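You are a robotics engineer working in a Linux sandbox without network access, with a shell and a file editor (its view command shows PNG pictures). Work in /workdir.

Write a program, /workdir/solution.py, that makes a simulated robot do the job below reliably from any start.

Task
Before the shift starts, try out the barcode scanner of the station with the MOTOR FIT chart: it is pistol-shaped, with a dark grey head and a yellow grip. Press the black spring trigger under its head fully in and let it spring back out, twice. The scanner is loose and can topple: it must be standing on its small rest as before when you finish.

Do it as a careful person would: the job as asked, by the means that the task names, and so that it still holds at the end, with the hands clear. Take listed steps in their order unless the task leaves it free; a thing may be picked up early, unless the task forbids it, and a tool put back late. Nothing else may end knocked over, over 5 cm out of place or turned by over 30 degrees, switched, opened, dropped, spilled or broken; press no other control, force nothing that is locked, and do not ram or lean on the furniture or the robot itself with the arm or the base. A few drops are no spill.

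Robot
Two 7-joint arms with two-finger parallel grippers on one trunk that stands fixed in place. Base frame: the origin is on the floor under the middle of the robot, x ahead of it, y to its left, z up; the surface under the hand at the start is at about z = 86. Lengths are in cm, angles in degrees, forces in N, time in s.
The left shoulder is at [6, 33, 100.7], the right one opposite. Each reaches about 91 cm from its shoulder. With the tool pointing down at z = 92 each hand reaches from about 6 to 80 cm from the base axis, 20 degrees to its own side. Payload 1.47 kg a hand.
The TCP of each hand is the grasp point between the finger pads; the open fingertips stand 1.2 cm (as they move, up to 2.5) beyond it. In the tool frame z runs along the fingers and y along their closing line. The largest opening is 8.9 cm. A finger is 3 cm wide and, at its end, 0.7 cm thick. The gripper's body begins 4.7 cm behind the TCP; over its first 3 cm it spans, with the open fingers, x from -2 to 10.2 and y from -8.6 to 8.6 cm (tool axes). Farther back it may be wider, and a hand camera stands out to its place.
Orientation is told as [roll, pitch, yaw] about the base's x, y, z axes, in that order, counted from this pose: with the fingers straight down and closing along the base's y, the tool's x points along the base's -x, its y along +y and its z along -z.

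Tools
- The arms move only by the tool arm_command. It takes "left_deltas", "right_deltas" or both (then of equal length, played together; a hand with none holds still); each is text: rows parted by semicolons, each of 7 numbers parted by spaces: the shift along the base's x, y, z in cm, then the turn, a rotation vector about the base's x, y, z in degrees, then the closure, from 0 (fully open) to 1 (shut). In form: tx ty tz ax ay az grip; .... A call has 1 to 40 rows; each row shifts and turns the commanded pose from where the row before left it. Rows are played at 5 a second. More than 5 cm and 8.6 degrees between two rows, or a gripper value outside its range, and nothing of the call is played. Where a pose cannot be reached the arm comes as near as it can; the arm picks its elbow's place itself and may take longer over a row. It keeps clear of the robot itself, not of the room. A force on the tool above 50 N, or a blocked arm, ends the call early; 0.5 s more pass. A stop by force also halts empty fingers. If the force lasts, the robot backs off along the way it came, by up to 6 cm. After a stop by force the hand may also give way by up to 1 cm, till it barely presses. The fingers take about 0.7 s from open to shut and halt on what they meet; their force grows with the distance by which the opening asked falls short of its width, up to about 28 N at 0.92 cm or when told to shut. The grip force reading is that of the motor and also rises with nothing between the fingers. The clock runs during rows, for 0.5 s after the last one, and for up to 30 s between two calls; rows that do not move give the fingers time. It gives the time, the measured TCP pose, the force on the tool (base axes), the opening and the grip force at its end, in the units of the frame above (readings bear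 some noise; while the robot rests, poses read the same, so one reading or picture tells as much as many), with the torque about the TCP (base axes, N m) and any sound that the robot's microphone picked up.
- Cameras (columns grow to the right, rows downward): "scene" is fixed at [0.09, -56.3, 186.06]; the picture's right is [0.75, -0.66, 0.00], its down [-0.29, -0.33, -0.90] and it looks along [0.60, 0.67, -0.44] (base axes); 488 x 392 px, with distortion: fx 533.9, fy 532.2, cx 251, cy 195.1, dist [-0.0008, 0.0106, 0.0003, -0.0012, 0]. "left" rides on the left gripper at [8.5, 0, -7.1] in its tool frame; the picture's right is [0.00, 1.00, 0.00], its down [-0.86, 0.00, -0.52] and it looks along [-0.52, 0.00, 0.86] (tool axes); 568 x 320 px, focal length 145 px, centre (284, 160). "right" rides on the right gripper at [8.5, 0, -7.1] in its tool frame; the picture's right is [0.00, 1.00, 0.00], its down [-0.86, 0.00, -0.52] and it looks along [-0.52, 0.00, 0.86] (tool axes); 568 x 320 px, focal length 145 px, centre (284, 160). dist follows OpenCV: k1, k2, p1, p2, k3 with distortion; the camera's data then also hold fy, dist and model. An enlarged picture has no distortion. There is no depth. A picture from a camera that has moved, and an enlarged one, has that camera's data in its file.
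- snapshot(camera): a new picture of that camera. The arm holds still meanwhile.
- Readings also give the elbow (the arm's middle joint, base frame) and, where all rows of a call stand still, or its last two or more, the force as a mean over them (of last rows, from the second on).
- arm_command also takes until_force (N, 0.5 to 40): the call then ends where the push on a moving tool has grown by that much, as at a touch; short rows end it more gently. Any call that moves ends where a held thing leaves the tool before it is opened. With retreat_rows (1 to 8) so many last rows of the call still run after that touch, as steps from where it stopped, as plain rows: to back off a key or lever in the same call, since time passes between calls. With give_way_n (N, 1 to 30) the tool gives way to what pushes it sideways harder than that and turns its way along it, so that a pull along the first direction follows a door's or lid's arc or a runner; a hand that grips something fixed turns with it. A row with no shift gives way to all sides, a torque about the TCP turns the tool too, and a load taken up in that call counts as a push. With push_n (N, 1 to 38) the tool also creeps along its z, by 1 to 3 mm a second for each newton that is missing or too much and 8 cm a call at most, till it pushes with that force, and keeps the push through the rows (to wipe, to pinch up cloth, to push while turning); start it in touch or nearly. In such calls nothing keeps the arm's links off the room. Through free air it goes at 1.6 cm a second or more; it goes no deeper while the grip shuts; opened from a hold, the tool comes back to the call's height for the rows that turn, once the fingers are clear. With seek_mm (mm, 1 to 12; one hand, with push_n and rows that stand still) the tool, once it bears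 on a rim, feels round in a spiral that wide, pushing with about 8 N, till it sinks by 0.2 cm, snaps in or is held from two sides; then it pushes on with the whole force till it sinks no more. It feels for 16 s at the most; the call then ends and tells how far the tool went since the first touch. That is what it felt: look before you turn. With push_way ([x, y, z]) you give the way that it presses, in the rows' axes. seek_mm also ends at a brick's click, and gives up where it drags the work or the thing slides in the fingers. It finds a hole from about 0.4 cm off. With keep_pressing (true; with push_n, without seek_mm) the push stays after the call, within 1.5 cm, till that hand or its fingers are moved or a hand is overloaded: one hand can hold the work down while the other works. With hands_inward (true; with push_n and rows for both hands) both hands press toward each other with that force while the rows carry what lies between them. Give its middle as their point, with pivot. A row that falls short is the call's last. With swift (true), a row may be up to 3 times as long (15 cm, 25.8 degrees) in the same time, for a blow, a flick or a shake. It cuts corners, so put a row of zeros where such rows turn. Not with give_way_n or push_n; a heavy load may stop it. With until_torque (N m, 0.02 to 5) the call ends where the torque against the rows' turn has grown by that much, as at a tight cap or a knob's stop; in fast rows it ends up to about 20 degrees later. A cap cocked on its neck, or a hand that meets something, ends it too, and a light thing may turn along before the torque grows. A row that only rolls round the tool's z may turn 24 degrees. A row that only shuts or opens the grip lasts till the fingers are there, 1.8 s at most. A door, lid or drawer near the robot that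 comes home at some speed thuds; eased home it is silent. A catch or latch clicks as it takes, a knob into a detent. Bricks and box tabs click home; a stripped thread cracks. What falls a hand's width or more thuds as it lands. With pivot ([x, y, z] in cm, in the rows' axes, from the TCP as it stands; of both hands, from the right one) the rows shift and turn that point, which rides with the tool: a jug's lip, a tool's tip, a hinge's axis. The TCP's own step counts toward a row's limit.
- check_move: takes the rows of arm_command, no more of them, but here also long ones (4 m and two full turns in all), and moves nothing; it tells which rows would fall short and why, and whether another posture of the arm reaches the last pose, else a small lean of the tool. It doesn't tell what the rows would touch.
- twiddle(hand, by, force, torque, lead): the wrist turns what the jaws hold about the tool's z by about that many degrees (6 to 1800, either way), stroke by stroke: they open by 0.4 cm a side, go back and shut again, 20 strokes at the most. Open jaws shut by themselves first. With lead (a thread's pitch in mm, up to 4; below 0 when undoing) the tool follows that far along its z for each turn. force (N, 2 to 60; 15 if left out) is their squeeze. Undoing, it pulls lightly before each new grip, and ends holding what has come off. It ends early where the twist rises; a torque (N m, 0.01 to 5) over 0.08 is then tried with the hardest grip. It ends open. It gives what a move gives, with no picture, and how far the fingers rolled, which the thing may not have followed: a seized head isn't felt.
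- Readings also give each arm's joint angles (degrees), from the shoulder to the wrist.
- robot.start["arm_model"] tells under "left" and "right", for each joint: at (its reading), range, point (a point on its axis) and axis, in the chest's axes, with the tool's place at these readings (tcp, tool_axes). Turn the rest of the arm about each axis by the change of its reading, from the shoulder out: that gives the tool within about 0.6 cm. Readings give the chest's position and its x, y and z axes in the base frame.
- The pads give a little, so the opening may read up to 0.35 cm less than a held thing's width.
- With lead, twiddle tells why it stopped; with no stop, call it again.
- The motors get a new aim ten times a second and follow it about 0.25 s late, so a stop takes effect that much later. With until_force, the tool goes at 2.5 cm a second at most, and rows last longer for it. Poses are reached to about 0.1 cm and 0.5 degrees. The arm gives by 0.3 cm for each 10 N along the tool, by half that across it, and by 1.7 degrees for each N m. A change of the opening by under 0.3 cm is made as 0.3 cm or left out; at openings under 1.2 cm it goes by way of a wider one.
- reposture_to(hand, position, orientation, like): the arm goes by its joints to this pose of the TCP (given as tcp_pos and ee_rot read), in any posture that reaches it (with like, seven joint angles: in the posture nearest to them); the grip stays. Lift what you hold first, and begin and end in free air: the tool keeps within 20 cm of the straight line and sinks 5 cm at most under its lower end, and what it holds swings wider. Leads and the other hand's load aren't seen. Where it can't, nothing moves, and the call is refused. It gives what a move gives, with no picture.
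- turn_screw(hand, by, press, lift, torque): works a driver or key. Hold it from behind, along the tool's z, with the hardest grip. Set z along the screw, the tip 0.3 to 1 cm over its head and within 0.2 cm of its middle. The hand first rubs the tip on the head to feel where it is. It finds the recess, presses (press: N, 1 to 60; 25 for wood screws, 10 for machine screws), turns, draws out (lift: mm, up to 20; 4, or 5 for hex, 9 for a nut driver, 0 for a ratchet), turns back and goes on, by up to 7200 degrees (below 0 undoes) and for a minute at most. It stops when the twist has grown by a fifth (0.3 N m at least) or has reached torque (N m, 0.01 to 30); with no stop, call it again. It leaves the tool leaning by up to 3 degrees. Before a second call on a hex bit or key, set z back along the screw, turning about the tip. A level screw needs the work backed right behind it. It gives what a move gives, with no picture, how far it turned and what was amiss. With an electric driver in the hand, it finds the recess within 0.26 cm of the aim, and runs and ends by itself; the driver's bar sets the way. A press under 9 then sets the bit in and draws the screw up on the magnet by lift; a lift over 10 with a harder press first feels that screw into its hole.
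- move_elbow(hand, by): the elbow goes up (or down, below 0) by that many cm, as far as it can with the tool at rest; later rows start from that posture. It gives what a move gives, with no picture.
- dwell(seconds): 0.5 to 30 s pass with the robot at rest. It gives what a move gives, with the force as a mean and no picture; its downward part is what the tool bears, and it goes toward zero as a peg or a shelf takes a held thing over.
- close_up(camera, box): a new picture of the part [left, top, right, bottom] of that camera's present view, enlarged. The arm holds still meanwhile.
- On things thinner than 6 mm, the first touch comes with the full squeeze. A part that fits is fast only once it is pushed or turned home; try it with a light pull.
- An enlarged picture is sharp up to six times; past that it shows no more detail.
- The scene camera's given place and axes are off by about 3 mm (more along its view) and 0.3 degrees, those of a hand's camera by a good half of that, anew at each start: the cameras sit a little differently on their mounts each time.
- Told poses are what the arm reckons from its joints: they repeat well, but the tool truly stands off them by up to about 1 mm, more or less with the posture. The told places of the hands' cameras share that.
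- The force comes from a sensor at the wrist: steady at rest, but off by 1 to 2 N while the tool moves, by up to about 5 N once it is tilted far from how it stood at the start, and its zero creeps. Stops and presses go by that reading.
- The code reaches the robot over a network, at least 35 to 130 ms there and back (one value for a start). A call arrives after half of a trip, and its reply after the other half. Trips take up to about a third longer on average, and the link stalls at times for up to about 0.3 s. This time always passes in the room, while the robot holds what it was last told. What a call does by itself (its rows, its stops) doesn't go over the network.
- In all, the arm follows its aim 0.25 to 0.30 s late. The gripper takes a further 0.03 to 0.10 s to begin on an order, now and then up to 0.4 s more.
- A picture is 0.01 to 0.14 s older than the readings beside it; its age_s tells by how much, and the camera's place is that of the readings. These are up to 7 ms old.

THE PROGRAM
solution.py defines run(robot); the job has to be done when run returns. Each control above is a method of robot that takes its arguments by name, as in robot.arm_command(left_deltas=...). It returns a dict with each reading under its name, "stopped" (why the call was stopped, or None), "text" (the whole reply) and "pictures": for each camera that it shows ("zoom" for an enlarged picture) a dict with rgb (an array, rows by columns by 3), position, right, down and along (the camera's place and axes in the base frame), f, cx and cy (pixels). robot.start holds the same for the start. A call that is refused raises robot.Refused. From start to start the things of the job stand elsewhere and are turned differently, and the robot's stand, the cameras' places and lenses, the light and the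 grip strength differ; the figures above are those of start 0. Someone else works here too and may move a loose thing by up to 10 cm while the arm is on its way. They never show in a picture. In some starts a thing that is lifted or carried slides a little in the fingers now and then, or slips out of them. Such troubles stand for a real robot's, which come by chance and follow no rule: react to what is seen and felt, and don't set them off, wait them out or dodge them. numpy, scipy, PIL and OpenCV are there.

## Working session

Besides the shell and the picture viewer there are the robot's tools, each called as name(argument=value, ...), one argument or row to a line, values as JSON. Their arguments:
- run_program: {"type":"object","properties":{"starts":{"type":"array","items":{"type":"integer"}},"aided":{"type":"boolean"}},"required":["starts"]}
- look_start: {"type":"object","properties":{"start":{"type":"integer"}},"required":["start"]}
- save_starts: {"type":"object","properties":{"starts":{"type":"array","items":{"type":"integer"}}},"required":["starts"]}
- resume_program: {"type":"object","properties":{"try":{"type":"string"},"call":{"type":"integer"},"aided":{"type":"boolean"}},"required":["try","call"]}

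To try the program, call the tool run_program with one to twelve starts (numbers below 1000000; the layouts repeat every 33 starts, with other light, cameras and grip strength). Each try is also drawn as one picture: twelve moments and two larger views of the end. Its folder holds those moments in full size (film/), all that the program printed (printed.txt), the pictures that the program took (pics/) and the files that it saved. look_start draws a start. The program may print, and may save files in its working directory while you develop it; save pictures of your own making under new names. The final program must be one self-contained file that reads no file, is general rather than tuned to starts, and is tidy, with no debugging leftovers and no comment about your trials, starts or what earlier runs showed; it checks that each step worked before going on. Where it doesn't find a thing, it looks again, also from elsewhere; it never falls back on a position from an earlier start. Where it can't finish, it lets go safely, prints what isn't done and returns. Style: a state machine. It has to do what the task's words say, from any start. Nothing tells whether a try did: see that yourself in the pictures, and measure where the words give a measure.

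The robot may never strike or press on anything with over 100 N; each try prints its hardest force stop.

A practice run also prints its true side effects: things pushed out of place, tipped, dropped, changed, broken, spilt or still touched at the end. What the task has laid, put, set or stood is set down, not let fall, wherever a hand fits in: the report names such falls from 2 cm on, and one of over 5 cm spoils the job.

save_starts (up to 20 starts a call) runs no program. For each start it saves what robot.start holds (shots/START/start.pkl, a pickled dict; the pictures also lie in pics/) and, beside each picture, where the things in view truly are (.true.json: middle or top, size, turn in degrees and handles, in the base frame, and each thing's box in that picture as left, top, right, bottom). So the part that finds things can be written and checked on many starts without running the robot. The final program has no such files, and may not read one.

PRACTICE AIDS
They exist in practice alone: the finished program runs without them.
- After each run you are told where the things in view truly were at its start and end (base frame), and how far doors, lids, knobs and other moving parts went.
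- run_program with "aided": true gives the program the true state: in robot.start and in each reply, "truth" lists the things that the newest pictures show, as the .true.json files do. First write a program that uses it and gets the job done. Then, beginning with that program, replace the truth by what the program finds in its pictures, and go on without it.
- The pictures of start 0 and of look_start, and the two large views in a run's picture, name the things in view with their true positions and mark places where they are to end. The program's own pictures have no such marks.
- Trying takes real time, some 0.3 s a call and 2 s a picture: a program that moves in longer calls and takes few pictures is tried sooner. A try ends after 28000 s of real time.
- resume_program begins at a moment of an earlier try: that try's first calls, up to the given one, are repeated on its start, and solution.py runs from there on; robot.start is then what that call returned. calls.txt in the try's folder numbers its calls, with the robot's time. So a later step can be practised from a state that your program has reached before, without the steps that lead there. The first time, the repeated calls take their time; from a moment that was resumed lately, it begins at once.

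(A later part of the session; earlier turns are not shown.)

run_program(
  starts=[33021,33027,33031,33029,66016,66019,66032,66023,99030,99014,99001,99003],
)

```text
start 33021: the program ran to its end; ended at 42 s after 26 calls; force stops 0; side effects: none; picture: runs/016_start33021/film.png
truly, at the start (base frame, cm): motor station scanner trigger middle [68.3, -10.7, 136.1], slid to -0.0 (shut 0.0, open 0.4); barcode scanner middle [68.1, -11.2, 134.6], turned -24.0 degrees; pump cover middle [65.2, -25.5, 110.4], turned -90.0 degrees; parts crate middle [70.2, -29.2, 118.0], turned -90.0 degrees; pump cover middle [70.6, -25.5, 113.0], turned -90.0 degrees; rusty valve with a torn seal middle [51.0, 21.0, 88.1], turned -60.0 degrees; actuator housing middle [56.0, 33.0, 88.5], turned -88.0 degrees; non-return valve middle [53.4, 14.2, 88.5], turned 17.0 degrees; pump cover middle [76.1, -25.5, 115.5], turned -90.0 degrees
truly, at the end (base frame, cm): motor station scanner trigger middle [68.4, -10.7, 136.1], slid to -0.0 (shut 0.0, open 0.4); barcode scanner middle [68.2, -11.2, 134.6], turned -24.0 degrees; parts crate middle [70.2, -29.2, 118.0], turned -90.0 degrees; pump cover middle [65.2, -25.5, 110.4], turned -90.0 degrees; pump cover middle [65.2, -32.9, 110.4], turned -90.0 degrees; pump cover middle [70.6, -25.5, 113.0], turned -90.0 degrees; pump cover middle [70.6, -32.9, 113.0], turned -90.0 degrees; motor station emergency stop middle [73.9, 34.3, 156.7], slid to -0.0 (shut 0.0, open 0.8); pump cover middle [76.1, -25.5, 115.5], turned -90.0 degrees; pump cover middle [76.1, -32.9, 115.5], turned -90.0 degrees; motor station mode switch middle [75.1, 44.0, 156.9], turned to 0.0 degrees (shut 0.0, open 90.0)
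truly, parts that move: motor station scanner trigger slides from 0 (shut) to 4 (open) mm: -0 at the start, -0 to 4 on the way, -0 at the end; motor station emergency stop slides from 0 (shut) to 8 (open) mm: -0 at the start, -0 to -0 on the way, -0 at the end; motor station mode switch turns from 0 (shut) to 90 (open) degrees: 0 at the start, 0 to 0 on the way, 0 at the end; motor station nutrunner slides from 0 (shut) to 210 (open) mm: -0 at the start, -0 to -0 on the way, -0 at the end; front instruction leaf turns from 0 (shut) to 95 (open) degrees: 0 at the start, 0 to 0 on the way, 0 at the end; middle instruction leaf turns from 0 (shut) to 91 (open) degrees: 0 at the start, 0 to 0 on the way, 0 at the end; back instruction leaf turns from 0 (shut) to 87 (open) degrees: 0 at the start, 0 to 0 on the way, 0 at the end; motor station clamp arm turns from -2 (shut) to 70 (open) degrees: 66.4 at the start, 66.4 to 66.4 on the way, 66.4 at the end
The scanner stands at [68.4, -11.3, 126.1], turned -24 degrees.
Press 1: the trigger is in, at an opening of 4.39 cm.
Press 2: the trigger is in, at an opening of 4.39 cm.
Done: the trigger was pressed twice and the scanner stands on its rest.

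start 33027: the program ran to its end; ended at 41 s after 26 calls; force stops 0; side effects: none; picture: runs/016_start33027/film.png
truly, at the start (base frame, cm): motor station scanner trigger middle [62.8, -19.5, 136.1], slid to -0.0 (shut 0.0, open 0.4); barcode scanner middle [63.1, -19.1, 134.6], turned 145.0 degrees; pump cover middle [60.2, -42.9, 110.4], turned -90.0 degrees; parts crate middle [65.2, -39.2, 118.0], turned -90.0 degrees; pump cover middle [65.6, -42.9, 113.0], turned -90.0 degrees; pump motor middle [57.2, 41.1, 92.7], turned -81.0 degrees; actuator housing middle [51.0, 23.0, 88.5], turned -88.0 degrees; job card middle [50.0, -27.0, 86.0], turned -85.0 degrees; pump motor middle [49.1, 57.0, 92.7], turned -77.0 degrees; pump motor middle [57.2, 49.0, 92.7], turned -82.0 degrees; motor station start button middle [60.6, -33.5, 91.6], slid to -0.0 (shut 0.0, open 0.4); rusty valve with a torn seal middle [46.0, 11.0, 88.1], turned -60.0 degrees; pump motor middle [65.2, 41.0, 92.7], turned -82.0 degrees
truly, at the end (base frame, cm): motor station scanner trigger middle [62.7, -19.9, 136.1], slid to -0.0 (shut 0.0, open 0.4); barcode scanner middle [63.0, -19.4, 134.6], turned 143.0 degrees; parts crate middle [65.2, -39.2, 118.0], turned -90.0 degrees; pump cover middle [60.2, -35.5, 110.4], turned -90.0 degrees; pump cover middle [65.6, -35.5, 113.0], turned -90.0 degrees; pump cover middle [60.2, -42.9, 110.4], turned -90.0 degrees; motor station emergency stop middle [68.9, 24.3, 156.7], slid to -0.0 (shut 0.0, open 0.8); pump cover middle [65.6, -42.9, 113.0], turned -90.0 degrees; pump cover middle [71.1, -35.5, 115.5], turned -90.0 degrees; motor station mode switch middle [70.1, 34.0, 156.9], turned to 0.0 degrees (shut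 0.0, open 90.0); pump cover middle [71.1, -42.9, 115.5], turned -90.0 degrees; front instruction leaf middle [71.2, -31.4, 166.0], turned to 0.0 degrees (shut 0.0, open 95.0); middle instruction leaf middle [72.1, -33.1, 166.0], turned to 0.0 degrees (shut 0.0, open 91.0); back instruction leaf middle [73.0, -34.8, 166.0], turned to 0.0 degrees (shut 0.0, open 87.0)
truly, parts that move: motor station scanner trigger slides from 0 (shut) to 4 (open) mm: -0 at the start, -0 to 4 on the way, -0 at the end; motor station start button slides from 0 (shut) to 4 (open) mm: -0 at the start, -0 to -0 on the way, -0 at the end; motor station emergency stop slides from 0 (shut) to 8 (open) mm: -0 at the start, -0 to -0 on the way, -0 at the end; front instruction leaf turns from 0 (shut) to 95 (open) degrees: 0 at the start, 0 to 0 on the way, 0 at the end; middle instruction leaf turns from 0 (shut) to 91 (open) degrees: 0 at the start, 0 to 0 on the way, 0 at the end; back instruction leaf turns from 0 (shut) to 87 (open) degrees: 0 at the start, 0 to 0 on the way, 0 at the end; motor station mode switch turns from 0 (shut) to 90 (open) degrees: 0 at the start, 0 to 0 on the way, 0 at the end; motor station nutrunner slides from 0 (shut) to 210 (open) mm: -0 at the start, -0 to -0 on the way, -0 at the end
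The scanner stands at [63.1, -19.5, 126.6], turned 145 degrees.
Press 1: the trigger is in, at an opening of 4.4 cm.
Press 2: the trigger is in, at an opening of 4.4 cm.
Done: the trigger was pressed twice and the scanner stands on its rest.

start 33031: the program ran to its end; ended at 41 s after 26 calls; force stops 0; side effects: none; picture: runs/016_start33031/film.png
truly, at the start (base frame, cm): motor station scanner trigger middle [70.2, -9.6, 136.1], slid to -0.0 (shut 0.0, open 0.4); barcode scanner middle [70.8, -9.4, 134.6], turned 107.0 degrees; parts crate middle [70.2, -29.2, 118.0], turned -90.0 degrees; rusty valve with a torn seal middle [51.0, 21.0, 88.1], turned -60.0 degrees; actuator housing middle [56.0, 33.0, 88.5], turned -88.0 degrees; non-return valve middle [53.4, 14.2, 88.5], turned 17.0 degrees
truly, at the end (base frame, cm): motor station scanner trigger middle [70.2, -9.7, 136.1], slid to -0.0 (shut 0.0, open 0.4); barcode scanner middle [70.8, -9.5, 134.6], turned 107.0 degrees; parts crate middle [70.2, -29.2, 118.0], turned -90.0 degrees; pump cover middle [65.2, -25.5, 110.4], turned -90.0 degrees; pump cover middle [65.2, -32.9, 110.4], turned -90.0 degrees; pump cover middle [70.6, -25.5, 113.0], turned -90.0 degrees; pump cover middle [70.6, -32.9, 113.0], turned -90.0 degrees; motor station emergency stop middle [73.9, 34.3, 156.7], slid to -0.0 (shut 0.0, open 0.8); pump cover middle [76.1, -25.5, 115.5], turned -90.0 degrees; pump cover middle [76.1, -32.9, 115.5], turned -90.0 degrees; motor station reset button middle [76.0, 40.4, 157.1], slid to -0.0 (shut 0.0, open 0.4); motor station mode switch middle [75.1, 44.0, 156.9], turned to 0.0 degrees (shut 0.0, open 90.0)
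truly, parts that move: motor station scanner trigger slides from 0 (shut) to 4 (open) mm: -0 at the start, -0 to 4 on the way, -0 at the end; motor station emergency stop slides from 0 (shut) to 8 (open) mm: -0 at the start, -0 to -0 on the way, -0 at the end; motor station reset button slides from 0 (shut) to 4 (open) mm: -0 at the start, -0 to -0 on the way, -0 at the end; motor station mode switch turns from 0 (shut) to 90 (open) degrees: 0 at the start, 0 to 0 on the way, 0 at the end; motor station nutrunner slides from 0 (shut) to 210 (open) mm: -0 at the start, -0 to -0 on the way, -0 at the end; front instruction leaf turns from 0 (shut) to 95 (open) degrees: 0 at the start, 0 to 0 on the way, 0 at the end; middle instruction leaf turns from 0 (shut) to 91 (open) degrees: 0 at the start, 0 to 0 on the way, 0 at the end; back instruction leaf turns from 0 (shut) to 87 (open) degrees: 0 at the start, 0 to 0 on the way, 0 at the end
The scanner stands at [71.0, -9.4, 126.4], turned 106 degrees.
Press 1: the trigger is in, at an opening of 4.4 cm.
Press 2: the trigger is in, at an opening of 4.4 cm.
Done: the trigger was pressed twice and the scanner stands on its rest.

start 33029: the program ran to its end; ended at 39 s after 26 calls; force stops 0; side effects: none; picture: runs/016_start33029/film.png
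truly, at the start (base frame, cm): motor station scanner trigger middle [76.0, 3.8, 136.1], slid to -0.0 (shut 0.0, open 0.4); barcode scanner middle [76.0, 3.2, 134.6], turned 1.0 degrees; rusty valve with a torn seal middle [56.0, 36.0, 88.1], turned -60.0 degrees; pump cover middle [70.2, -17.9, 110.4], turned -90.0 degrees; non-return valve middle [58.4, 29.2, 88.5], turned 17.0 degrees; non-return valve middle [58.4, 25.6, 88.5], turned -4.0 degrees; non-return valve middle [58.4, 22.0, 88.5], turned 33.0 degrees
truly, at the end (base frame, cm): motor station scanner trigger middle [76.0, 3.7, 136.1], slid to -0.0 (shut 0.0, open 0.4); barcode scanner middle [76.0, 3.1, 134.6], turned 1.0 degrees; pump cover middle [70.2, -17.9, 110.4], turned -90.0 degrees; parts crate middle [75.2, -14.2, 118.0], turned -90.0 degrees; pump cover middle [70.2, -10.5, 110.4], turned -90.0 degrees; pump cover middle [75.6, -17.9, 113.0], turned -90.0 degrees; pump cover middle [75.6, -10.5, 113.0], turned -90.0 degrees
truly, parts that move: motor station scanner trigger slides from 0 (shut) to 4 (open) mm: -0 at the start, -0 to 4 on the way, -0 at the end; front instruction leaf turns from 0 (shut) to 95 (open) degrees: 0 at the start, 0 to 0 on the way, 0 at the end; motor station nutrunner slides from 0 (shut) to 210 (open) mm: -0 at the start, -0 to -0 on the way, -0 at the end; middle instruction leaf turns from 0 (shut) to 91 (open) degrees: 0 at the start, 0 to 0 on the way, 0 at the end; back instruction leaf turns from 0 (shut) to 87 (open) degrees: 0 at the start, 0 to 0 on the way, 0 at the end; motor station clamp pad slides from 0 (shut) to 1 (open) mm: -0 at the start, -0 to -0 on the way, -0 at the end; motor station clamp arm turns from -2 (shut) to 70 (open)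 degrees: 66.4 at the start, 66.4 to 66.4 on the way, 66.4 at the end; motor station toggle clamp turns from 0 (shut) to 70 (open) degrees: 70 at the start, 70 to 70 on the way, 70 at the end
The scanner stands at [75.8, 3.2, 126.4], turned 1 degrees.
Press 1: the trigger is in, at an opening of 4.41 cm.
Press 2: the trigger is in, at an opening of 4.41 cm.
Done: the trigger was pressed twice and the scanner stands on its rest.

start 66016: the program ran to its end; ended at 45 s after 27 calls; force stops 0; side effects: none; picture: runs/016_start66016/film.png
truly, at the start (base frame, cm): motor station scanner trigger middle [63.5, -8.2, 136.1], slid to -0.0 (shut 0.0, open 0.4); barcode scanner middle [64.1, -8.2, 134.6], turned 90.0 degrees; pump cover middle [60.2, -25.5, 110.4], turned -90.0 degrees; parts crate middle [65.2, -29.2, 118.0], turned -90.0 degrees; pump cover middle [65.6, -25.5, 113.0], turned -90.0 degrees; rusty valve with a torn seal middle [46.0, 21.0, 88.1], turned -60.0 degrees; actuator housing middle [51.0, 33.0, 88.5], turned -88.0 degrees; pump cover middle [71.1, -25.5, 115.5], turned -90.0 degrees; non-return valve middle [48.4, 14.2, 88.5], turned 17.0 degrees; pump motor middle [57.2, 51.1, 92.7], turned -81.0 degrees; motor station start button middle [60.6, -23.5, 91.6], slid to -0.0 (shut 0.0, open 0.4); non-return valve middle [52.0, 14.2, 88.5], turned -169.0 degrees; non-return valve middle [48.4, 10.6, 88.5], turned -4.0 degrees; job card middle [50.0, -17.0, 86.0], turned -85.0 degrees; actuator housing middle [57.0, -45.0, 88.5], turned -90.0 degrees
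truly, at the end (base frame, cm): motor station scanner trigger middle [63.6, -8.2, 136.1], slid to -0.0 (shut 0.0, open 0.4); barcode scanner middle [64.2, -8.2, 134.6], turned 90.0 degrees; parts crate middle [65.2, -29.2, 118.0], turned -90.0 degrees; pump cover middle [60.2, -25.5, 110.4], turned -90.0 degrees; pump cover middle [60.2, -32.9, 110.4], turned -90.0 degrees; pump cover middle [65.6, -25.5, 113.0], turned -90.0 degrees; pump cover middle [65.6, -32.9, 113.0], turned -90.0 degrees; motor station emergency stop middle [68.9, 34.3, 156.7], slid to -0.0 (shut 0.0, open 0.8); pump cover middle [71.1, -25.5, 115.5], turned -90.0 degrees; pump cover middle [71.1, -32.9, 115.5], turned -90.0 degrees; motor station mode switch middle [70.1, 44.0, 156.9], turned to 0.0 degrees (shut 0.0, open 90.0); front instruction leaf middle [71.2, -21.4, 166.0], turned to 0.0 degrees (shut 0.0, open 95.0); middle instruction leaf middle [72.1, -23.1, 166.0], turned to 0.0 degrees (shut 0.0, open 91.0); back instruction leaf middle [73.0, -24.7, 166.0], turned to 0.0 degrees (shut 0.0, open 87.0)
truly, parts that move: motor station scanner trigger slides from 0 (shut) to 4 (open) mm: -0 at the start, -0 to 4 on the way, -0 at the end; motor station start button slides from 0 (shut) to 4 (open) mm: -0 at the start, -0 to -0 on the way, -0 at the end; motor station emergency stop slides from 0 (shut) to 8 (open) mm: -0 at the start, -0 to -0 on the way, -0 at the end; motor station mode switch turns from 0 (shut) to 90 (open) degrees: 0 at the start, 0 to 0 on the way, 0 at the end; front instruction leaf turns from 0 (shut) to 95 (open) degrees: 0 at the start, 0 to 0 on the way, 0 at the end; middle instruction leaf turns from 0 (shut) to 91 (open) degrees: 0 at the start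, 0 to 0 on the way, 0 at the end; back instruction leaf turns from 0 (shut) to 87 (open) degrees: 0 at the start, 0 to 0 on the way, 0 at the end; motor station nutrunner slides from 0 (shut) to 210 (open) mm: -0 at the start, -0 to -0 on the way, -0 at the end
The scanner stands at [64.5, -8.0, 126.2], turned 90 degrees.
Press 1: the trigger is in, at an opening of 4.39 cm.
Press 2: the trigger is in, at an opening of 4.39 cm.
Done: the trigger was pressed twice and the scanner stands on its rest.

start 66019: the program ran to its end; ended at 39 s after 26 calls; force stops 0; side effects: none; picture: runs/016_start66019/film.png
truly, at the start (base frame, cm): motor station scanner trigger middle [63.8, -10.3, 136.1], slid to -0.0 (shut 0.0, open 0.4); barcode scanner middle [64.4, -10.3, 134.6], turned 83.0 degrees; parts crate middle [65.2, -29.2, 118.0], turned -90.0 degrees; rusty valve with a torn seal middle [46.0, 21.0, 88.1], turned -60.0 degrees; actuator housing middle [51.0, 33.0, 88.5], turned -88.0 degrees; non-return valve middle [48.4, 14.2, 88.5], turned 17.0 degrees; pump motor middle [57.2, 51.1, 92.7], turned -81.0 degrees; motor station start button middle [60.6, -23.5, 91.6], slid to -0.0 (shut 0.0, open 0.4); non-return valve middle [52.0, 14.2, 88.5], turned -169.0 degrees; non-return valve middle [48.4, 10.6, 88.5], turned -4.0 degrees; job card middle [50.0, -17.0, 86.0], turned -85.0 degrees; actuator housing middle [57.0, -45.0, 88.5], turned -90.0 degrees
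truly, at the end (base frame, cm): motor station scanner trigger middle [63.6, -10.2, 136.1], slid to -0.0 (shut 0.0, open 0.4); barcode scanner middle [64.2, -10.3, 134.6], turned 84.0 degrees; parts crate middle [65.2, -29.2, 118.0], turned -90.0 degrees; pump cover middle [60.2, -25.5, 110.4], turned -90.0 degrees; pump cover middle [60.2, -32.9, 110.4], turned -90.0 degrees; pump cover middle [65.6, -25.5, 113.0], turned -90.0 degrees; pump cover middle [65.6, -32.9, 113.0], turned -90.0 degrees; motor station emergency stop middle [68.9, 34.3, 156.7], slid to -0.0 (shut 0.0, open 0.8); pump cover middle [71.1, -25.5, 115.5], turned -90.0 degrees; pump cover middle [71.1, -32.9, 115.5], turned -90.0 degrees; motor station reset button middle [71.0, 40.4, 157.1], slid to -0.0 (shut 0.0, open 0.4); motor station mode switch middle [70.1, 44.0, 156.9], turned to 0.0 degrees (shut 0.0, open 90.0); front instruction leaf middle [71.2, -21.4, 166.0], turned to 0.0 degrees (shut 0.0, open 95.0); middle instruction leaf middle [72.1, -23.1, 166.0], turned to 0.0 degrees (shut 0.0, open 91.0); back instruction leaf middle [73.0, -24.7, 166.0], turned to 0.0 degrees (shut 0.0, open 87.0)
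truly, parts that move: motor station scanner trigger slides from 0 (shut) to 4 (open) mm: -0 at the start, -0 to 4 on the way, -0 at the end; motor station start button slides from 0 (shut) to 4 (open) mm: -0 at the start, -0 to -0 on the way, -0 at the end; motor station emergency stop slides from 0 (shut) to 8 (open) mm: -0 at the start, -0 to -0 on the way, -0 at the end; motor station reset button slides from 0 (shut) to 4 (open) mm: -0 at the start, -0 to -0 on the way, -0 at the end; motor station mode switch turns from 0 (shut) to 90 (open) degrees: 0 at the start, 0 to 0 on the way, 0 at the end; front instruction leaf turns from 0 (shut) to 95 (open) degrees: 0 at the start, 0 to 0 on the way, 0 at the end; middle instruction leaf turns from 0 (shut) to 91 (open) degrees: 0 at the start, 0 to 0 on the way, 0 at the end; back instruction leaf turns from 0 (shut) to 87 (open) degrees: 0 at the start, 0 to 0 on the way, 0 at the end
The scanner stands at [64.3, -10.2, 126.6], turned 83 degrees.
Press 1: the trigger is in, at an opening of 4.36 cm.
Press 2: the trigger is in, at an opening of 4.36 cm.
Done: the trigger was pressed twice and the scanner stands on its rest.

start 66032: the program ran to its end; ended at 39 s after 26 calls; force stops 0; side effects: none; picture: runs/016_start66032/film.png
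truly, at the start (base frame, cm): motor station scanner trigger middle [71.4, -0.1, 136.1], slid to -0.0 (shut 0.0, open 0.4); barcode scanner middle [72.0, -0.2, 134.6], turned 79.0 degrees; rusty valve with a torn seal middle [51.0, 31.0, 88.1], turned -60.0 degrees; pump cover middle [65.2, -15.5, 110.4], turned -90.0 degrees; non-return valve middle [53.4, 24.2, 88.5], turned 17.0 degrees; parts crate middle [70.2, -19.2, 118.0], turned -90.0 degrees; non-return valve middle [53.4, 20.6, 88.5], turned -4.0 degrees; non-return valve middle [57.0, 24.2, 88.5], turned -169.0 degrees; non-return valve middle [53.4, 17.0, 88.5], turned 33.0 degrees; pump cover middle [70.6, -15.5, 113.0], turned -90.0 degrees; non-return valve middle [57.0, 20.6, 88.5], turned -21.0 degrees; actuator housing middle [56.0, 43.0, 88.5], turned -88.0 degrees; non-return valve middle [57.0, 17.0, 88.5], turned -36.0 degrees; non-return valve middle [60.6, 24.2, 88.5], turned -44.0 degrees
truly, at the end (base frame, cm): motor station scanner trigger middle [71.4, 0.0, 136.1], slid to -0.0 (shut 0.0, open 0.4); barcode scanner middle [72.0, -0.1, 134.6], turned 79.0 degrees; pump cover middle [65.2, -22.9, 110.4], turned -90.0 degrees; parts crate middle [70.2, -19.2, 118.0], turned -90.0 degrees; pump cover middle [65.2, -15.5, 110.4], turned -90.0 degrees; pump cover middle [70.6, -22.9, 113.0], turned -90.0 degrees; pump cover middle [70.6, -15.5, 113.0], turned -90.0 degrees; pump cover middle [76.1, -22.9, 115.5], turned -90.0 degrees; pump cover middle [76.1, -15.5, 115.5], turned -90.0 degrees; motor station emergency stop middle [73.9, 44.3, 156.7], slid to -0.0 (shut 0.0, open 0.8)
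truly, parts that move: motor station scanner trigger slides from 0 (shut) to 4 (open) mm: -0 at the start, -0 to 4 on the way, -0 at the end; motor station emergency stop slides from 0 (shut) to 8 (open) mm: -0 at the start, -0 to -0 on the way, -0 at the end; front instruction leaf turns from 0 (shut) to 95 (open) degrees: 0 at the start, 0 to 0 on the way, 0 at the end; middle instruction leaf turns from 0 (shut) to 91 (open) degrees: 0 at the start, 0 to 0 on the way, 0 at the end; back instruction leaf turns from 0 (shut) to 87 (open) degrees: 0 at the start, 0 to 0 on the way, 0 at the end; motor station nutrunner slides from 0 (shut) to 210 (open) mm: -0 at the start, -0 to -0 on the way, -0 at the end; motor station toggle clamp turns from 0 (shut) to 70 (open) degrees: 70 at the start, 70 to 70 on the way, 70 at the end; motor station start button slides from 0 (shut) to 4 (open) mm: -0 at the start, -0 to -0 on the way, -0 at the end
The scanner stands at [72.0, -0.2, 126.2], turned 79 degrees.
Press 1: the trigger is in, at an opening of 4.45 cm.
Press 2: the trigger is in, at an opening of 4.45 cm.
Done: the trigger was pressed twice and the scanner stands on its rest.

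start 66023: the program ran to its end; ended at 42 s after 26 calls; force stops 0; side effects: none; picture: runs/016_start66023/film.png
truly, at the start (base frame, cm): motor station scanner trigger middle [70.5, -9.7, 136.1], slid to -0.0 (shut 0.0, open 0.4); barcode scanner middle [71.1, -9.5, 134.6], turned 108.0 degrees; parts crate middle [70.2, -29.2, 118.0], turned -90.0 degrees; rusty valve with a torn seal middle [51.0, 21.0, 88.1], turned -60.0 degrees; actuator housing middle [56.0, 33.0, 88.5], turned -88.0 degrees; non-return valve middle [53.4, 14.2, 88.5], turned 17.0 degrees
truly, at the end (base frame, cm): motor station scanner trigger middle [70.5, -9.7, 136.1], slid to -0.0 (shut 0.0, open 0.4); barcode scanner middle [71.0, -9.5, 134.6], turned 107.0 degrees; parts crate middle [70.2, -29.2, 118.0], turned -90.0 degrees; pump cover middle [65.2, -25.5, 110.4], turned -90.0 degrees; pump cover middle [65.2, -32.9, 110.4], turned -90.0 degrees; pump cover middle [70.6, -25.5, 113.0], turned -90.0 degrees; pump cover middle [70.6, -32.9, 113.0], turned -90.0 degrees; motor station emergency stop middle [73.9, 34.3, 156.7], slid to -0.0 (shut 0.0, open 0.8); pump cover middle [76.1, -25.5, 115.5], turned -90.0 degrees; pump cover middle [76.1, -32.9, 115.5], turned -90.0 degrees; motor station mode switch middle [75.1, 44.0, 156.9], turned to 0.0 degrees (shut 0.0, open 90.0)
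truly, parts that move: motor station scanner trigger slides from 0 (shut) to 4 (open) mm: -0 at the start, -0 to 4 on the way, -0 at the end; motor station emergency stop slides from 0 (shut) to 8 (open) mm: -0 at the start, -0 to -0 on the way, -0 at the end; motor station mode switch turns from 0 (shut) to 90 (open) degrees: 0 at the start, 0 to 0 on the way, 0 at the end; motor station nutrunner slides from 0 (shut) to 210 (open) mm: -0 at the start, -0 to -0 on the way, -0 at the end; front instruction leaf turns from 0 (shut) to 95 (open) degrees: 0 at the start, 0 to 0 on the way, 0 at the end; middle instruction leaf turns from 0 (shut) to 91 (open) degrees: 0 at the start, 0 to 0 on the way, 0 at the end; back instruction leaf turns from 0 (shut) to 87 (open) degrees: 0 at the start, 0 to 0 on the way, 0 at the end; motor station clamp arm turns from -2 (shut) to 70 (open) degrees: 66.4 at the start, 66.4 to 66.4 on the way, 66.4 at the end
The scanner stands at [71.0, -9.6, 126.5], turned 107 degrees.
Press 1: the trigger is in, at an opening of 4.35 cm.
Press 2: the trigger is in, at an opening of 4.35 cm.
Done: the trigger was pressed twice and the scanner stands on its rest.

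start 99030: the program ran to its end; ended at 42 s after 26 calls; force stops 0; side effects: none; picture: runs/016_start99030/film.png
truly, at the start (base frame, cm): motor station scanner trigger middle [64.7, -15.6, 136.1], slid to -0.0 (shut 0.0, open 0.4); barcode scanner middle [65.3, -15.6, 134.6], turned 97.0 degrees; parts crate middle [65.2, -34.2, 118.0], turned -90.0 degrees; actuator housing middle [51.0, 28.0, 88.5], turned -88.0 degrees; rusty valve with a torn seal middle [46.0, 16.0, 88.1], turned -60.0 degrees; pump motor middle [57.2, 46.1, 92.7], turned -81.0 degrees; motor station start button middle [60.6, -28.5, 91.6], slid to -0.0 (shut 0.0, open 0.4); job card middle [50.0, -22.0, 86.0], turned -85.0 degrees; pump motor middle [57.2, 54.0, 92.7], turned -82.0 degrees; non-return valve middle [48.4, 9.2, 88.5], turned 17.0 degrees; pump motor middle [49.1, 62.0, 92.7], turned -77.0 degrees
truly, at the end (base frame, cm): motor station scanner trigger middle [64.9, -15.7, 136.1], slid to -0.0 (shut 0.0, open 0.4); barcode scanner middle [65.5, -15.6, 134.6], turned 97.0 degrees; parts crate middle [65.2, -34.2, 118.0], turned -90.0 degrees; pump cover middle [60.2, -30.5, 110.4], turned -90.0 degrees; pump cover middle [65.6, -30.5, 113.0], turned -90.0 degrees; pump cover middle [65.6, -37.9, 113.0], turned -90.0 degrees; motor station emergency stop middle [68.9, 29.3, 156.7], slid to -0.0 (shut 0.0, open 0.8); pump cover middle [71.1, -30.5, 115.5], turned -90.0 degrees; pump cover middle [71.1, -37.9, 115.5], turned -90.0 degrees; motor station reset button middle [71.0, 35.4, 157.1], slid to -0.0 (shut 0.0, open 0.4); motor station mode switch middle [70.1, 39.0, 156.9], turned to 0.0 degrees (shut 0.0, open 90.0); front instruction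 leaf middle [71.2, -26.4, 166.0], turned to 0.0 degrees (shut 0.0, open 95.0); middle instruction leaf middle [72.1, -28.1, 166.0], turned to 0.0 degrees (shut 0.0, open 91.0); back instruction leaf middle [73.0, -29.8, 166.0], turned to 0.0 degrees (shut 0.0, open 87.0)
truly, parts that move: motor station scanner trigger slides from 0 (shut) to 4 (open) mm: -0 at the start, -0 to 4 on the way, -0 at the end; motor station start button slides from 0 (shut) to 4 (open) mm: -0 at the start, -0 to -0 on the way, -0 at the end; motor station emergency stop slides from 0 (shut) to 8 (open) mm: -0 at the start, -0 to -0 on the way, -0 at the end; motor station reset button slides from 0 (shut) to 4 (open) mm: -0 at the start, -0 to -0 on the way, -0 at the end; motor station mode switch turns from 0 (shut) to 90 (open) degrees: 0 at the start, 0 to 0 on the way, 0 at the end; front instruction leaf turns from 0 (shut) to 95 (open) degrees: 0 at the start, 0 to 0 on the way, 0 at the end; middle instruction leaf turns from 0 (shut) to 91 (open) degrees: 0 at the start, 0 to 0 on the way, 0 at the end; back instruction leaf turns from 0 (shut) to 87 (open) degrees: 0 at the start, 0 to 0 on the way, 0 at the end
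The scanner stands at [65.5, -15.4, 126.2], turned 97 degrees.
Press 1: the trigger is in, at an opening of 4.35 cm.
Press 2: the trigger is in, at an opening of 4.35 cm.
Done: the trigger was pressed twice and the scanner stands on its rest.

start 99014: the program ran to its end; ended at 36 s after 26 calls; force stops 0; side effects: none; picture: runs/016_start99014/film.png
truly, at the start (base frame, cm): motor station scanner trigger middle [66.0, -14.3, 136.1], slid to -0.0 (shut 0.0, open 0.4); barcode scanner middle [66.5, -14.6, 134.6], turned 58.0 degrees; parts crate middle [65.2, -34.2, 118.0], turned -90.0 degrees; actuator housing middle [51.0, 28.0, 88.5], turned -88.0 degrees; rusty valve with a torn seal middle [46.0, 16.0, 88.1], turned -60.0 degrees; pump motor middle [57.2, 46.1, 92.7], turned -81.0 degrees; motor station start button middle [60.6, -28.5, 91.6], slid to -0.0 (shut 0.0, open 0.4); job card middle [50.0, -22.0, 86.0], turned -85.0 degrees; pump motor middle [57.2, 54.0, 92.7], turned -82.0 degrees; non-return valve middle [48.4, 9.2, 88.5], turned 17.0 degrees; pump motor middle [49.1, 62.0, 92.7], turned -77.0 degrees
truly, at the end (base frame, cm): motor station scanner trigger middle [65.8, -14.2, 136.1], slid to -0.0 (shut 0.0, open 0.4); barcode scanner middle [66.3, -14.5, 134.6], turned 58.0 degrees; parts crate middle [65.2, -34.2, 118.0], turned -90.0 degrees; pump cover middle [60.2, -30.5, 110.4], turned -90.0 degrees; pump cover middle [65.6, -30.5, 113.0], turned -90.0 degrees; pump cover middle [65.6, -37.9, 113.0], turned -90.0 degrees; motor station emergency stop middle [68.9, 29.3, 156.7], slid to -0.0 (shut 0.0, open 0.8); pump cover middle [71.1, -30.5, 115.5], turned -90.0 degrees; pump cover middle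 [71.1, -37.9, 115.5], turned -90.0 degrees; motor station reset button middle [71.0, 35.4, 157.1], slid to -0.0 (shut 0.0, open 0.4); motor station mode switch middle [70.1, 39.0, 156.9], turned to 0.0 degrees (shut 0.0, open 90.0); front instruction leaf middle [71.2, -26.4, 166.0], turned to 0.0 degrees (shut 0.0, open 95.0); middle instruction leaf middle [72.1, -28.1, 166.0], turned to 0.0 degrees (shut 0.0, open 91.0); back instruction leaf middle [73.0, -29.8, 166.0], turned to 0.0 degrees (shut 0.0, open 87.0)
truly, parts that move: motor station scanner trigger slides from 0 (shut) to 4 (open) mm: -0 at the start, -0 to 4 on the way, -0 at the end; motor station start button slides from 0 (shut) to 4 (open) mm: -0 at the start, -0 to -0 on the way, -0 at the end; motor station emergency stop slides from 0 (shut) to 8 (open) mm: -0 at the start, -0 to -0 on the way, -0 at the end; motor station reset button slides from 0 (shut) to 4 (open) mm: -0 at the start, -0 to -0 on the way, -0 at the end; motor station mode switch turns from 0 (shut) to 90 (open) degrees: 0 at the start, 0 to 0 on the way, 0 at the end; front instruction leaf turns from 0 (shut) to 95 (open) degrees: 0 at the start, 0 to 0 on the way, 0 at the end; middle instruction leaf turns from 0 (shut) to 91 (open) degrees: 0 at the start, 0 to 0 on the way, 0 at the end; back instruction leaf turns from 0 (shut) to 87 (open) degrees: 0 at the start, 0 to 0 on the way, 0 at the end
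The scanner stands at [66.9, -14.4, 126.1], turned 58 degrees.
Press 1: the trigger is in, at an opening of 4.36 cm.
Press 2: the trigger is in, at an opening of 4.4 cm.
Done: the trigger was pressed twice and the scanner stands on its rest.

start 99001: the program ran to its end; ended at 39 s after 26 calls; force stops 0; side effects: none; picture: runs/016_start99001/film.png
truly, at the start (base frame, cm): motor station scanner trigger middle [64.6, -13.9, 136.1], slid to -0.0 (shut 0.0, open 0.4); barcode scanner middle [65.2, -14.1, 134.6], turned 69.0 degrees; pump cover middle [60.2, -30.5, 110.4], turned -90.0 degrees; parts crate middle [65.2, -34.2, 118.0], turned -90.0 degrees; pump cover middle [65.6, -30.5, 113.0], turned -90.0 degrees; pump cover middle [65.6, -37.9, 113.0], turned -90.0 degrees; pump cover middle [71.1, -30.5, 115.5], turned -90.0 degrees; pump cover middle [71.1, -37.9, 115.5], turned -90.0 degrees; actuator housing middle [51.0, 28.0, 88.5], turned -88.0 degrees; rusty valve with a torn seal middle [46.0, 16.0, 88.1], turned -60.0 degrees; pump motor middle [57.2, 46.1, 92.7], turned -81.0 degrees; motor station start button middle [60.6, -28.5, 91.6], slid to -0.0 (shut 0.0, open 0.4); job card middle [50.0, -22.0, 86.0], turned -85.0 degrees; pump motor middle [57.2, 54.0, 92.7], turned -82.0 degrees; non-return valve middle [48.4, 9.2, 88.5], turned 17.0 degrees; pump motor middle [49.1, 62.0, 92.7], turned -77.0 degrees
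truly, at the end (base frame, cm): motor station scanner trigger middle [64.5, -13.8, 136.1], slid to -0.0 (shut 0.0, open 0.4); barcode scanner middle [65.1, -14.0, 134.6], turned 70.0 degrees; parts crate middle [65.2, -34.2, 118.0], turned -90.0 degrees; pump cover middle [60.2, -30.5, 110.4], turned -90.0 degrees; pump cover middle [65.6, -30.5, 113.0], turned -90.0 degrees; pump cover middle [65.6, -37.9, 113.0], turned -90.0 degrees; motor station emergency stop middle [68.9, 29.3, 156.7], slid to -0.0 (shut 0.0, open 0.8); pump cover middle [71.1, -30.5, 115.5], turned -90.0 degrees; pump cover middle [71.1, -37.9, 115.5], turned -90.0 degrees; motor station reset button middle [71.0, 35.4, 157.1], slid to -0.0 (shut 0.0, open 0.4); motor station mode switch middle [70.1, 39.0, 156.9], turned to 0.0 degrees (shut 0.0, open 90.0); front instruction leaf middle [71.2, -26.4, 166.0], turned to 0.0 degrees (shut 0.0, open 95.0); middle instruction leaf middle [72.1, -28.1, 166.0], turned to 0.0 degrees (shut 0.0, open 91.0); back instruction leaf middle [73.0, -29.8, 166.0], turned to 0.0 degrees (shut 0.0, open 87.0)
truly, parts that move: motor station scanner trigger slides from 0 (shut) to 4 (open) mm: -0 at the start, -0 to 4 on the way, -0 at the end; motor station start button slides from 0 (shut) to 4 (open) mm: -0 at the start, -0 to -0 on the way, -0 at the end; motor station emergency stop slides from 0 (shut) to 8 (open) mm: -0 at the start, -0 to -0 on the way, -0 at the end; motor station reset button slides from 0 (shut) to 4 (open) mm: -0 at the start, -0 to -0 on the way, -0 at the end; motor station mode switch turns from 0 (shut) to 90 (open) degrees: 0 at the start, 0 to 0 on the way, 0 at the end; front instruction leaf turns from 0 (shut) to 95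 (open) degrees: 0 at the start, 0 to 0 on the way, 0 at the end; middle instruction leaf turns from 0 (shut) to 91 (open) degrees: 0 at the start, 0 to 0 on the way, 0 at the end; back instruction leaf turns from 0 (shut) to 87 (open) degrees: 0 at the start, 0 to 0 on the way, 0 at the end
The scanner stands at [65.2, -13.7, 126.5], turned 68 degrees.
Press 1: the trigger is in, at an opening of 4.4 cm.
Press 2: the trigger is in, at an opening of 4.4 cm.
Done: the trigger was pressed twice and the scanner stands on its rest.

start 99003: the program ran to its end; ended at 44 s after 29 calls; force stops 0; side effects: none; picture: runs/016_start99003/film.png
truly, at the start (base frame, cm): motor station scanner trigger middle [63.5, -8.6, 136.1], slid to -0.0 (shut 0.0, open 0.4); barcode scanner middle [63.2, -9.1, 134.6], turned -33.0 degrees; parts crate middle [65.2, -29.2, 118.0], turned -90.0 degrees; pump cover middle [65.6, -32.9, 113.0], turned -90.0 degrees; pump cover middle [65.6, -25.5, 113.0], turned -90.0 degrees; rusty valve with a torn seal middle [46.0, 21.0, 88.1], turned -60.0 degrees; pump cover middle [71.1, -32.9, 115.5], turned -90.0 degrees; actuator housing middle [51.0, 33.0, 88.5], turned -88.0 degrees; pump cover middle [71.1, -25.5, 115.5], turned -90.0 degrees; non-return valve middle [48.4, 14.2, 88.5], turned 17.0 degrees; pump motor middle [57.2, 51.1, 92.7], turned -81.0 degrees; motor station start button middle [60.6, -23.5, 91.6], slid to -0.0 (shut 0.0, open 0.4); non-return valve middle [52.0, 14.2, 88.5], turned -169.0 degrees; non-return valve middle [48.4, 10.6, 88.5], turned -4.0 degrees; job card middle [50.0, -17.0, 86.0], turned -85.0 degrees; actuator housing middle [57.0, -45.0, 88.5], turned -90.0 degrees
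truly, at the end (base frame, cm): motor station scanner trigger middle [63.6, -8.5, 136.1], slid to -0.0 (shut 0.0, open 0.4); barcode scanner middle [63.3, -9.0, 134.6], turned -33.0 degrees; parts crate middle [65.2, -29.2, 118.0], turned -90.0 degrees; pump cover middle [60.2, -25.5, 110.4], turned -90.0 degrees; pump cover middle [60.2, -32.9, 110.4], turned -90.0 degrees; pump cover middle [65.6, -25.5, 113.0], turned -90.0 degrees; pump cover middle [65.6, -32.9, 113.0], turned -90.0 degrees; motor station emergency stop middle [68.9, 34.3, 156.7], slid to -0.0 (shut 0.0, open 0.8); pump cover middle [71.1, -25.5, 115.5], turned -90.0 degrees; pump cover middle [71.1, -32.9, 115.5], turned -90.0 degrees; motor station reset button middle [71.0, 40.4, 157.1], slid to -0.0 (shut 0.0, open 0.4); motor station mode switch middle [70.1, 44.0, 156.9], turned to 0.0 degrees (shut 0.0, open 90.0); front instruction leaf middle [71.2, -21.4, 166.0], turned to 0.0 degrees (shut 0.0, open 95.0); middle instruction leaf middle [72.1, -23.1, 166.0], turned to 0.0 degrees (shut 0.0, open 91.0); back instruction leaf middle [73.0, -24.7, 166.0], turned to 0.0 degrees (shut 0.0, open 87.0)
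truly, parts that move: motor station scanner trigger slides from 0 (shut) to 4 (open) mm: -0 at the start, -0 to 4 on the way, -0 at the end; motor station start button slides from 0 (shut) to 4 (open) mm: -0 at the start, -0 to -0 on the way, -0 at the end; motor station emergency stop slides from 0 (shut) to 8 (open) mm: -0 at the start, -0 to -0 on the way, -0 at the end; motor station reset button slides from 0 (shut) to 4 (open) mm: -0 at the start, -0 to -0 on the way, -0 at the end; motor station mode switch turns from 0 (shut) to 90 (open) degrees: 0 at the start, 0 to 0 on the way, 0 at the end; front instruction leaf turns from 0 (shut) to 95 (open) degrees: 0 at the start, 0 to 0 on the way, 0 at the end; middle instruction leaf turns from 0 (shut) to 91 (open) degrees: 0 at the start, 0 to 0 on the way, 0 at the end; back instruction leaf turns from 0 (shut) to 87 (open) degrees: 0 at the start, 0 to 0 on the way, 0 at the end
The scanner stands at [63.4, -8.7, 126.6], turned -34 degrees.
Press 1: the trigger is in, at an opening of 4.37 cm.
Press 2: the trigger is in, at an opening of 4.37 cm.
Done: the trigger was pressed twice and the scanner stands on its rest.
```

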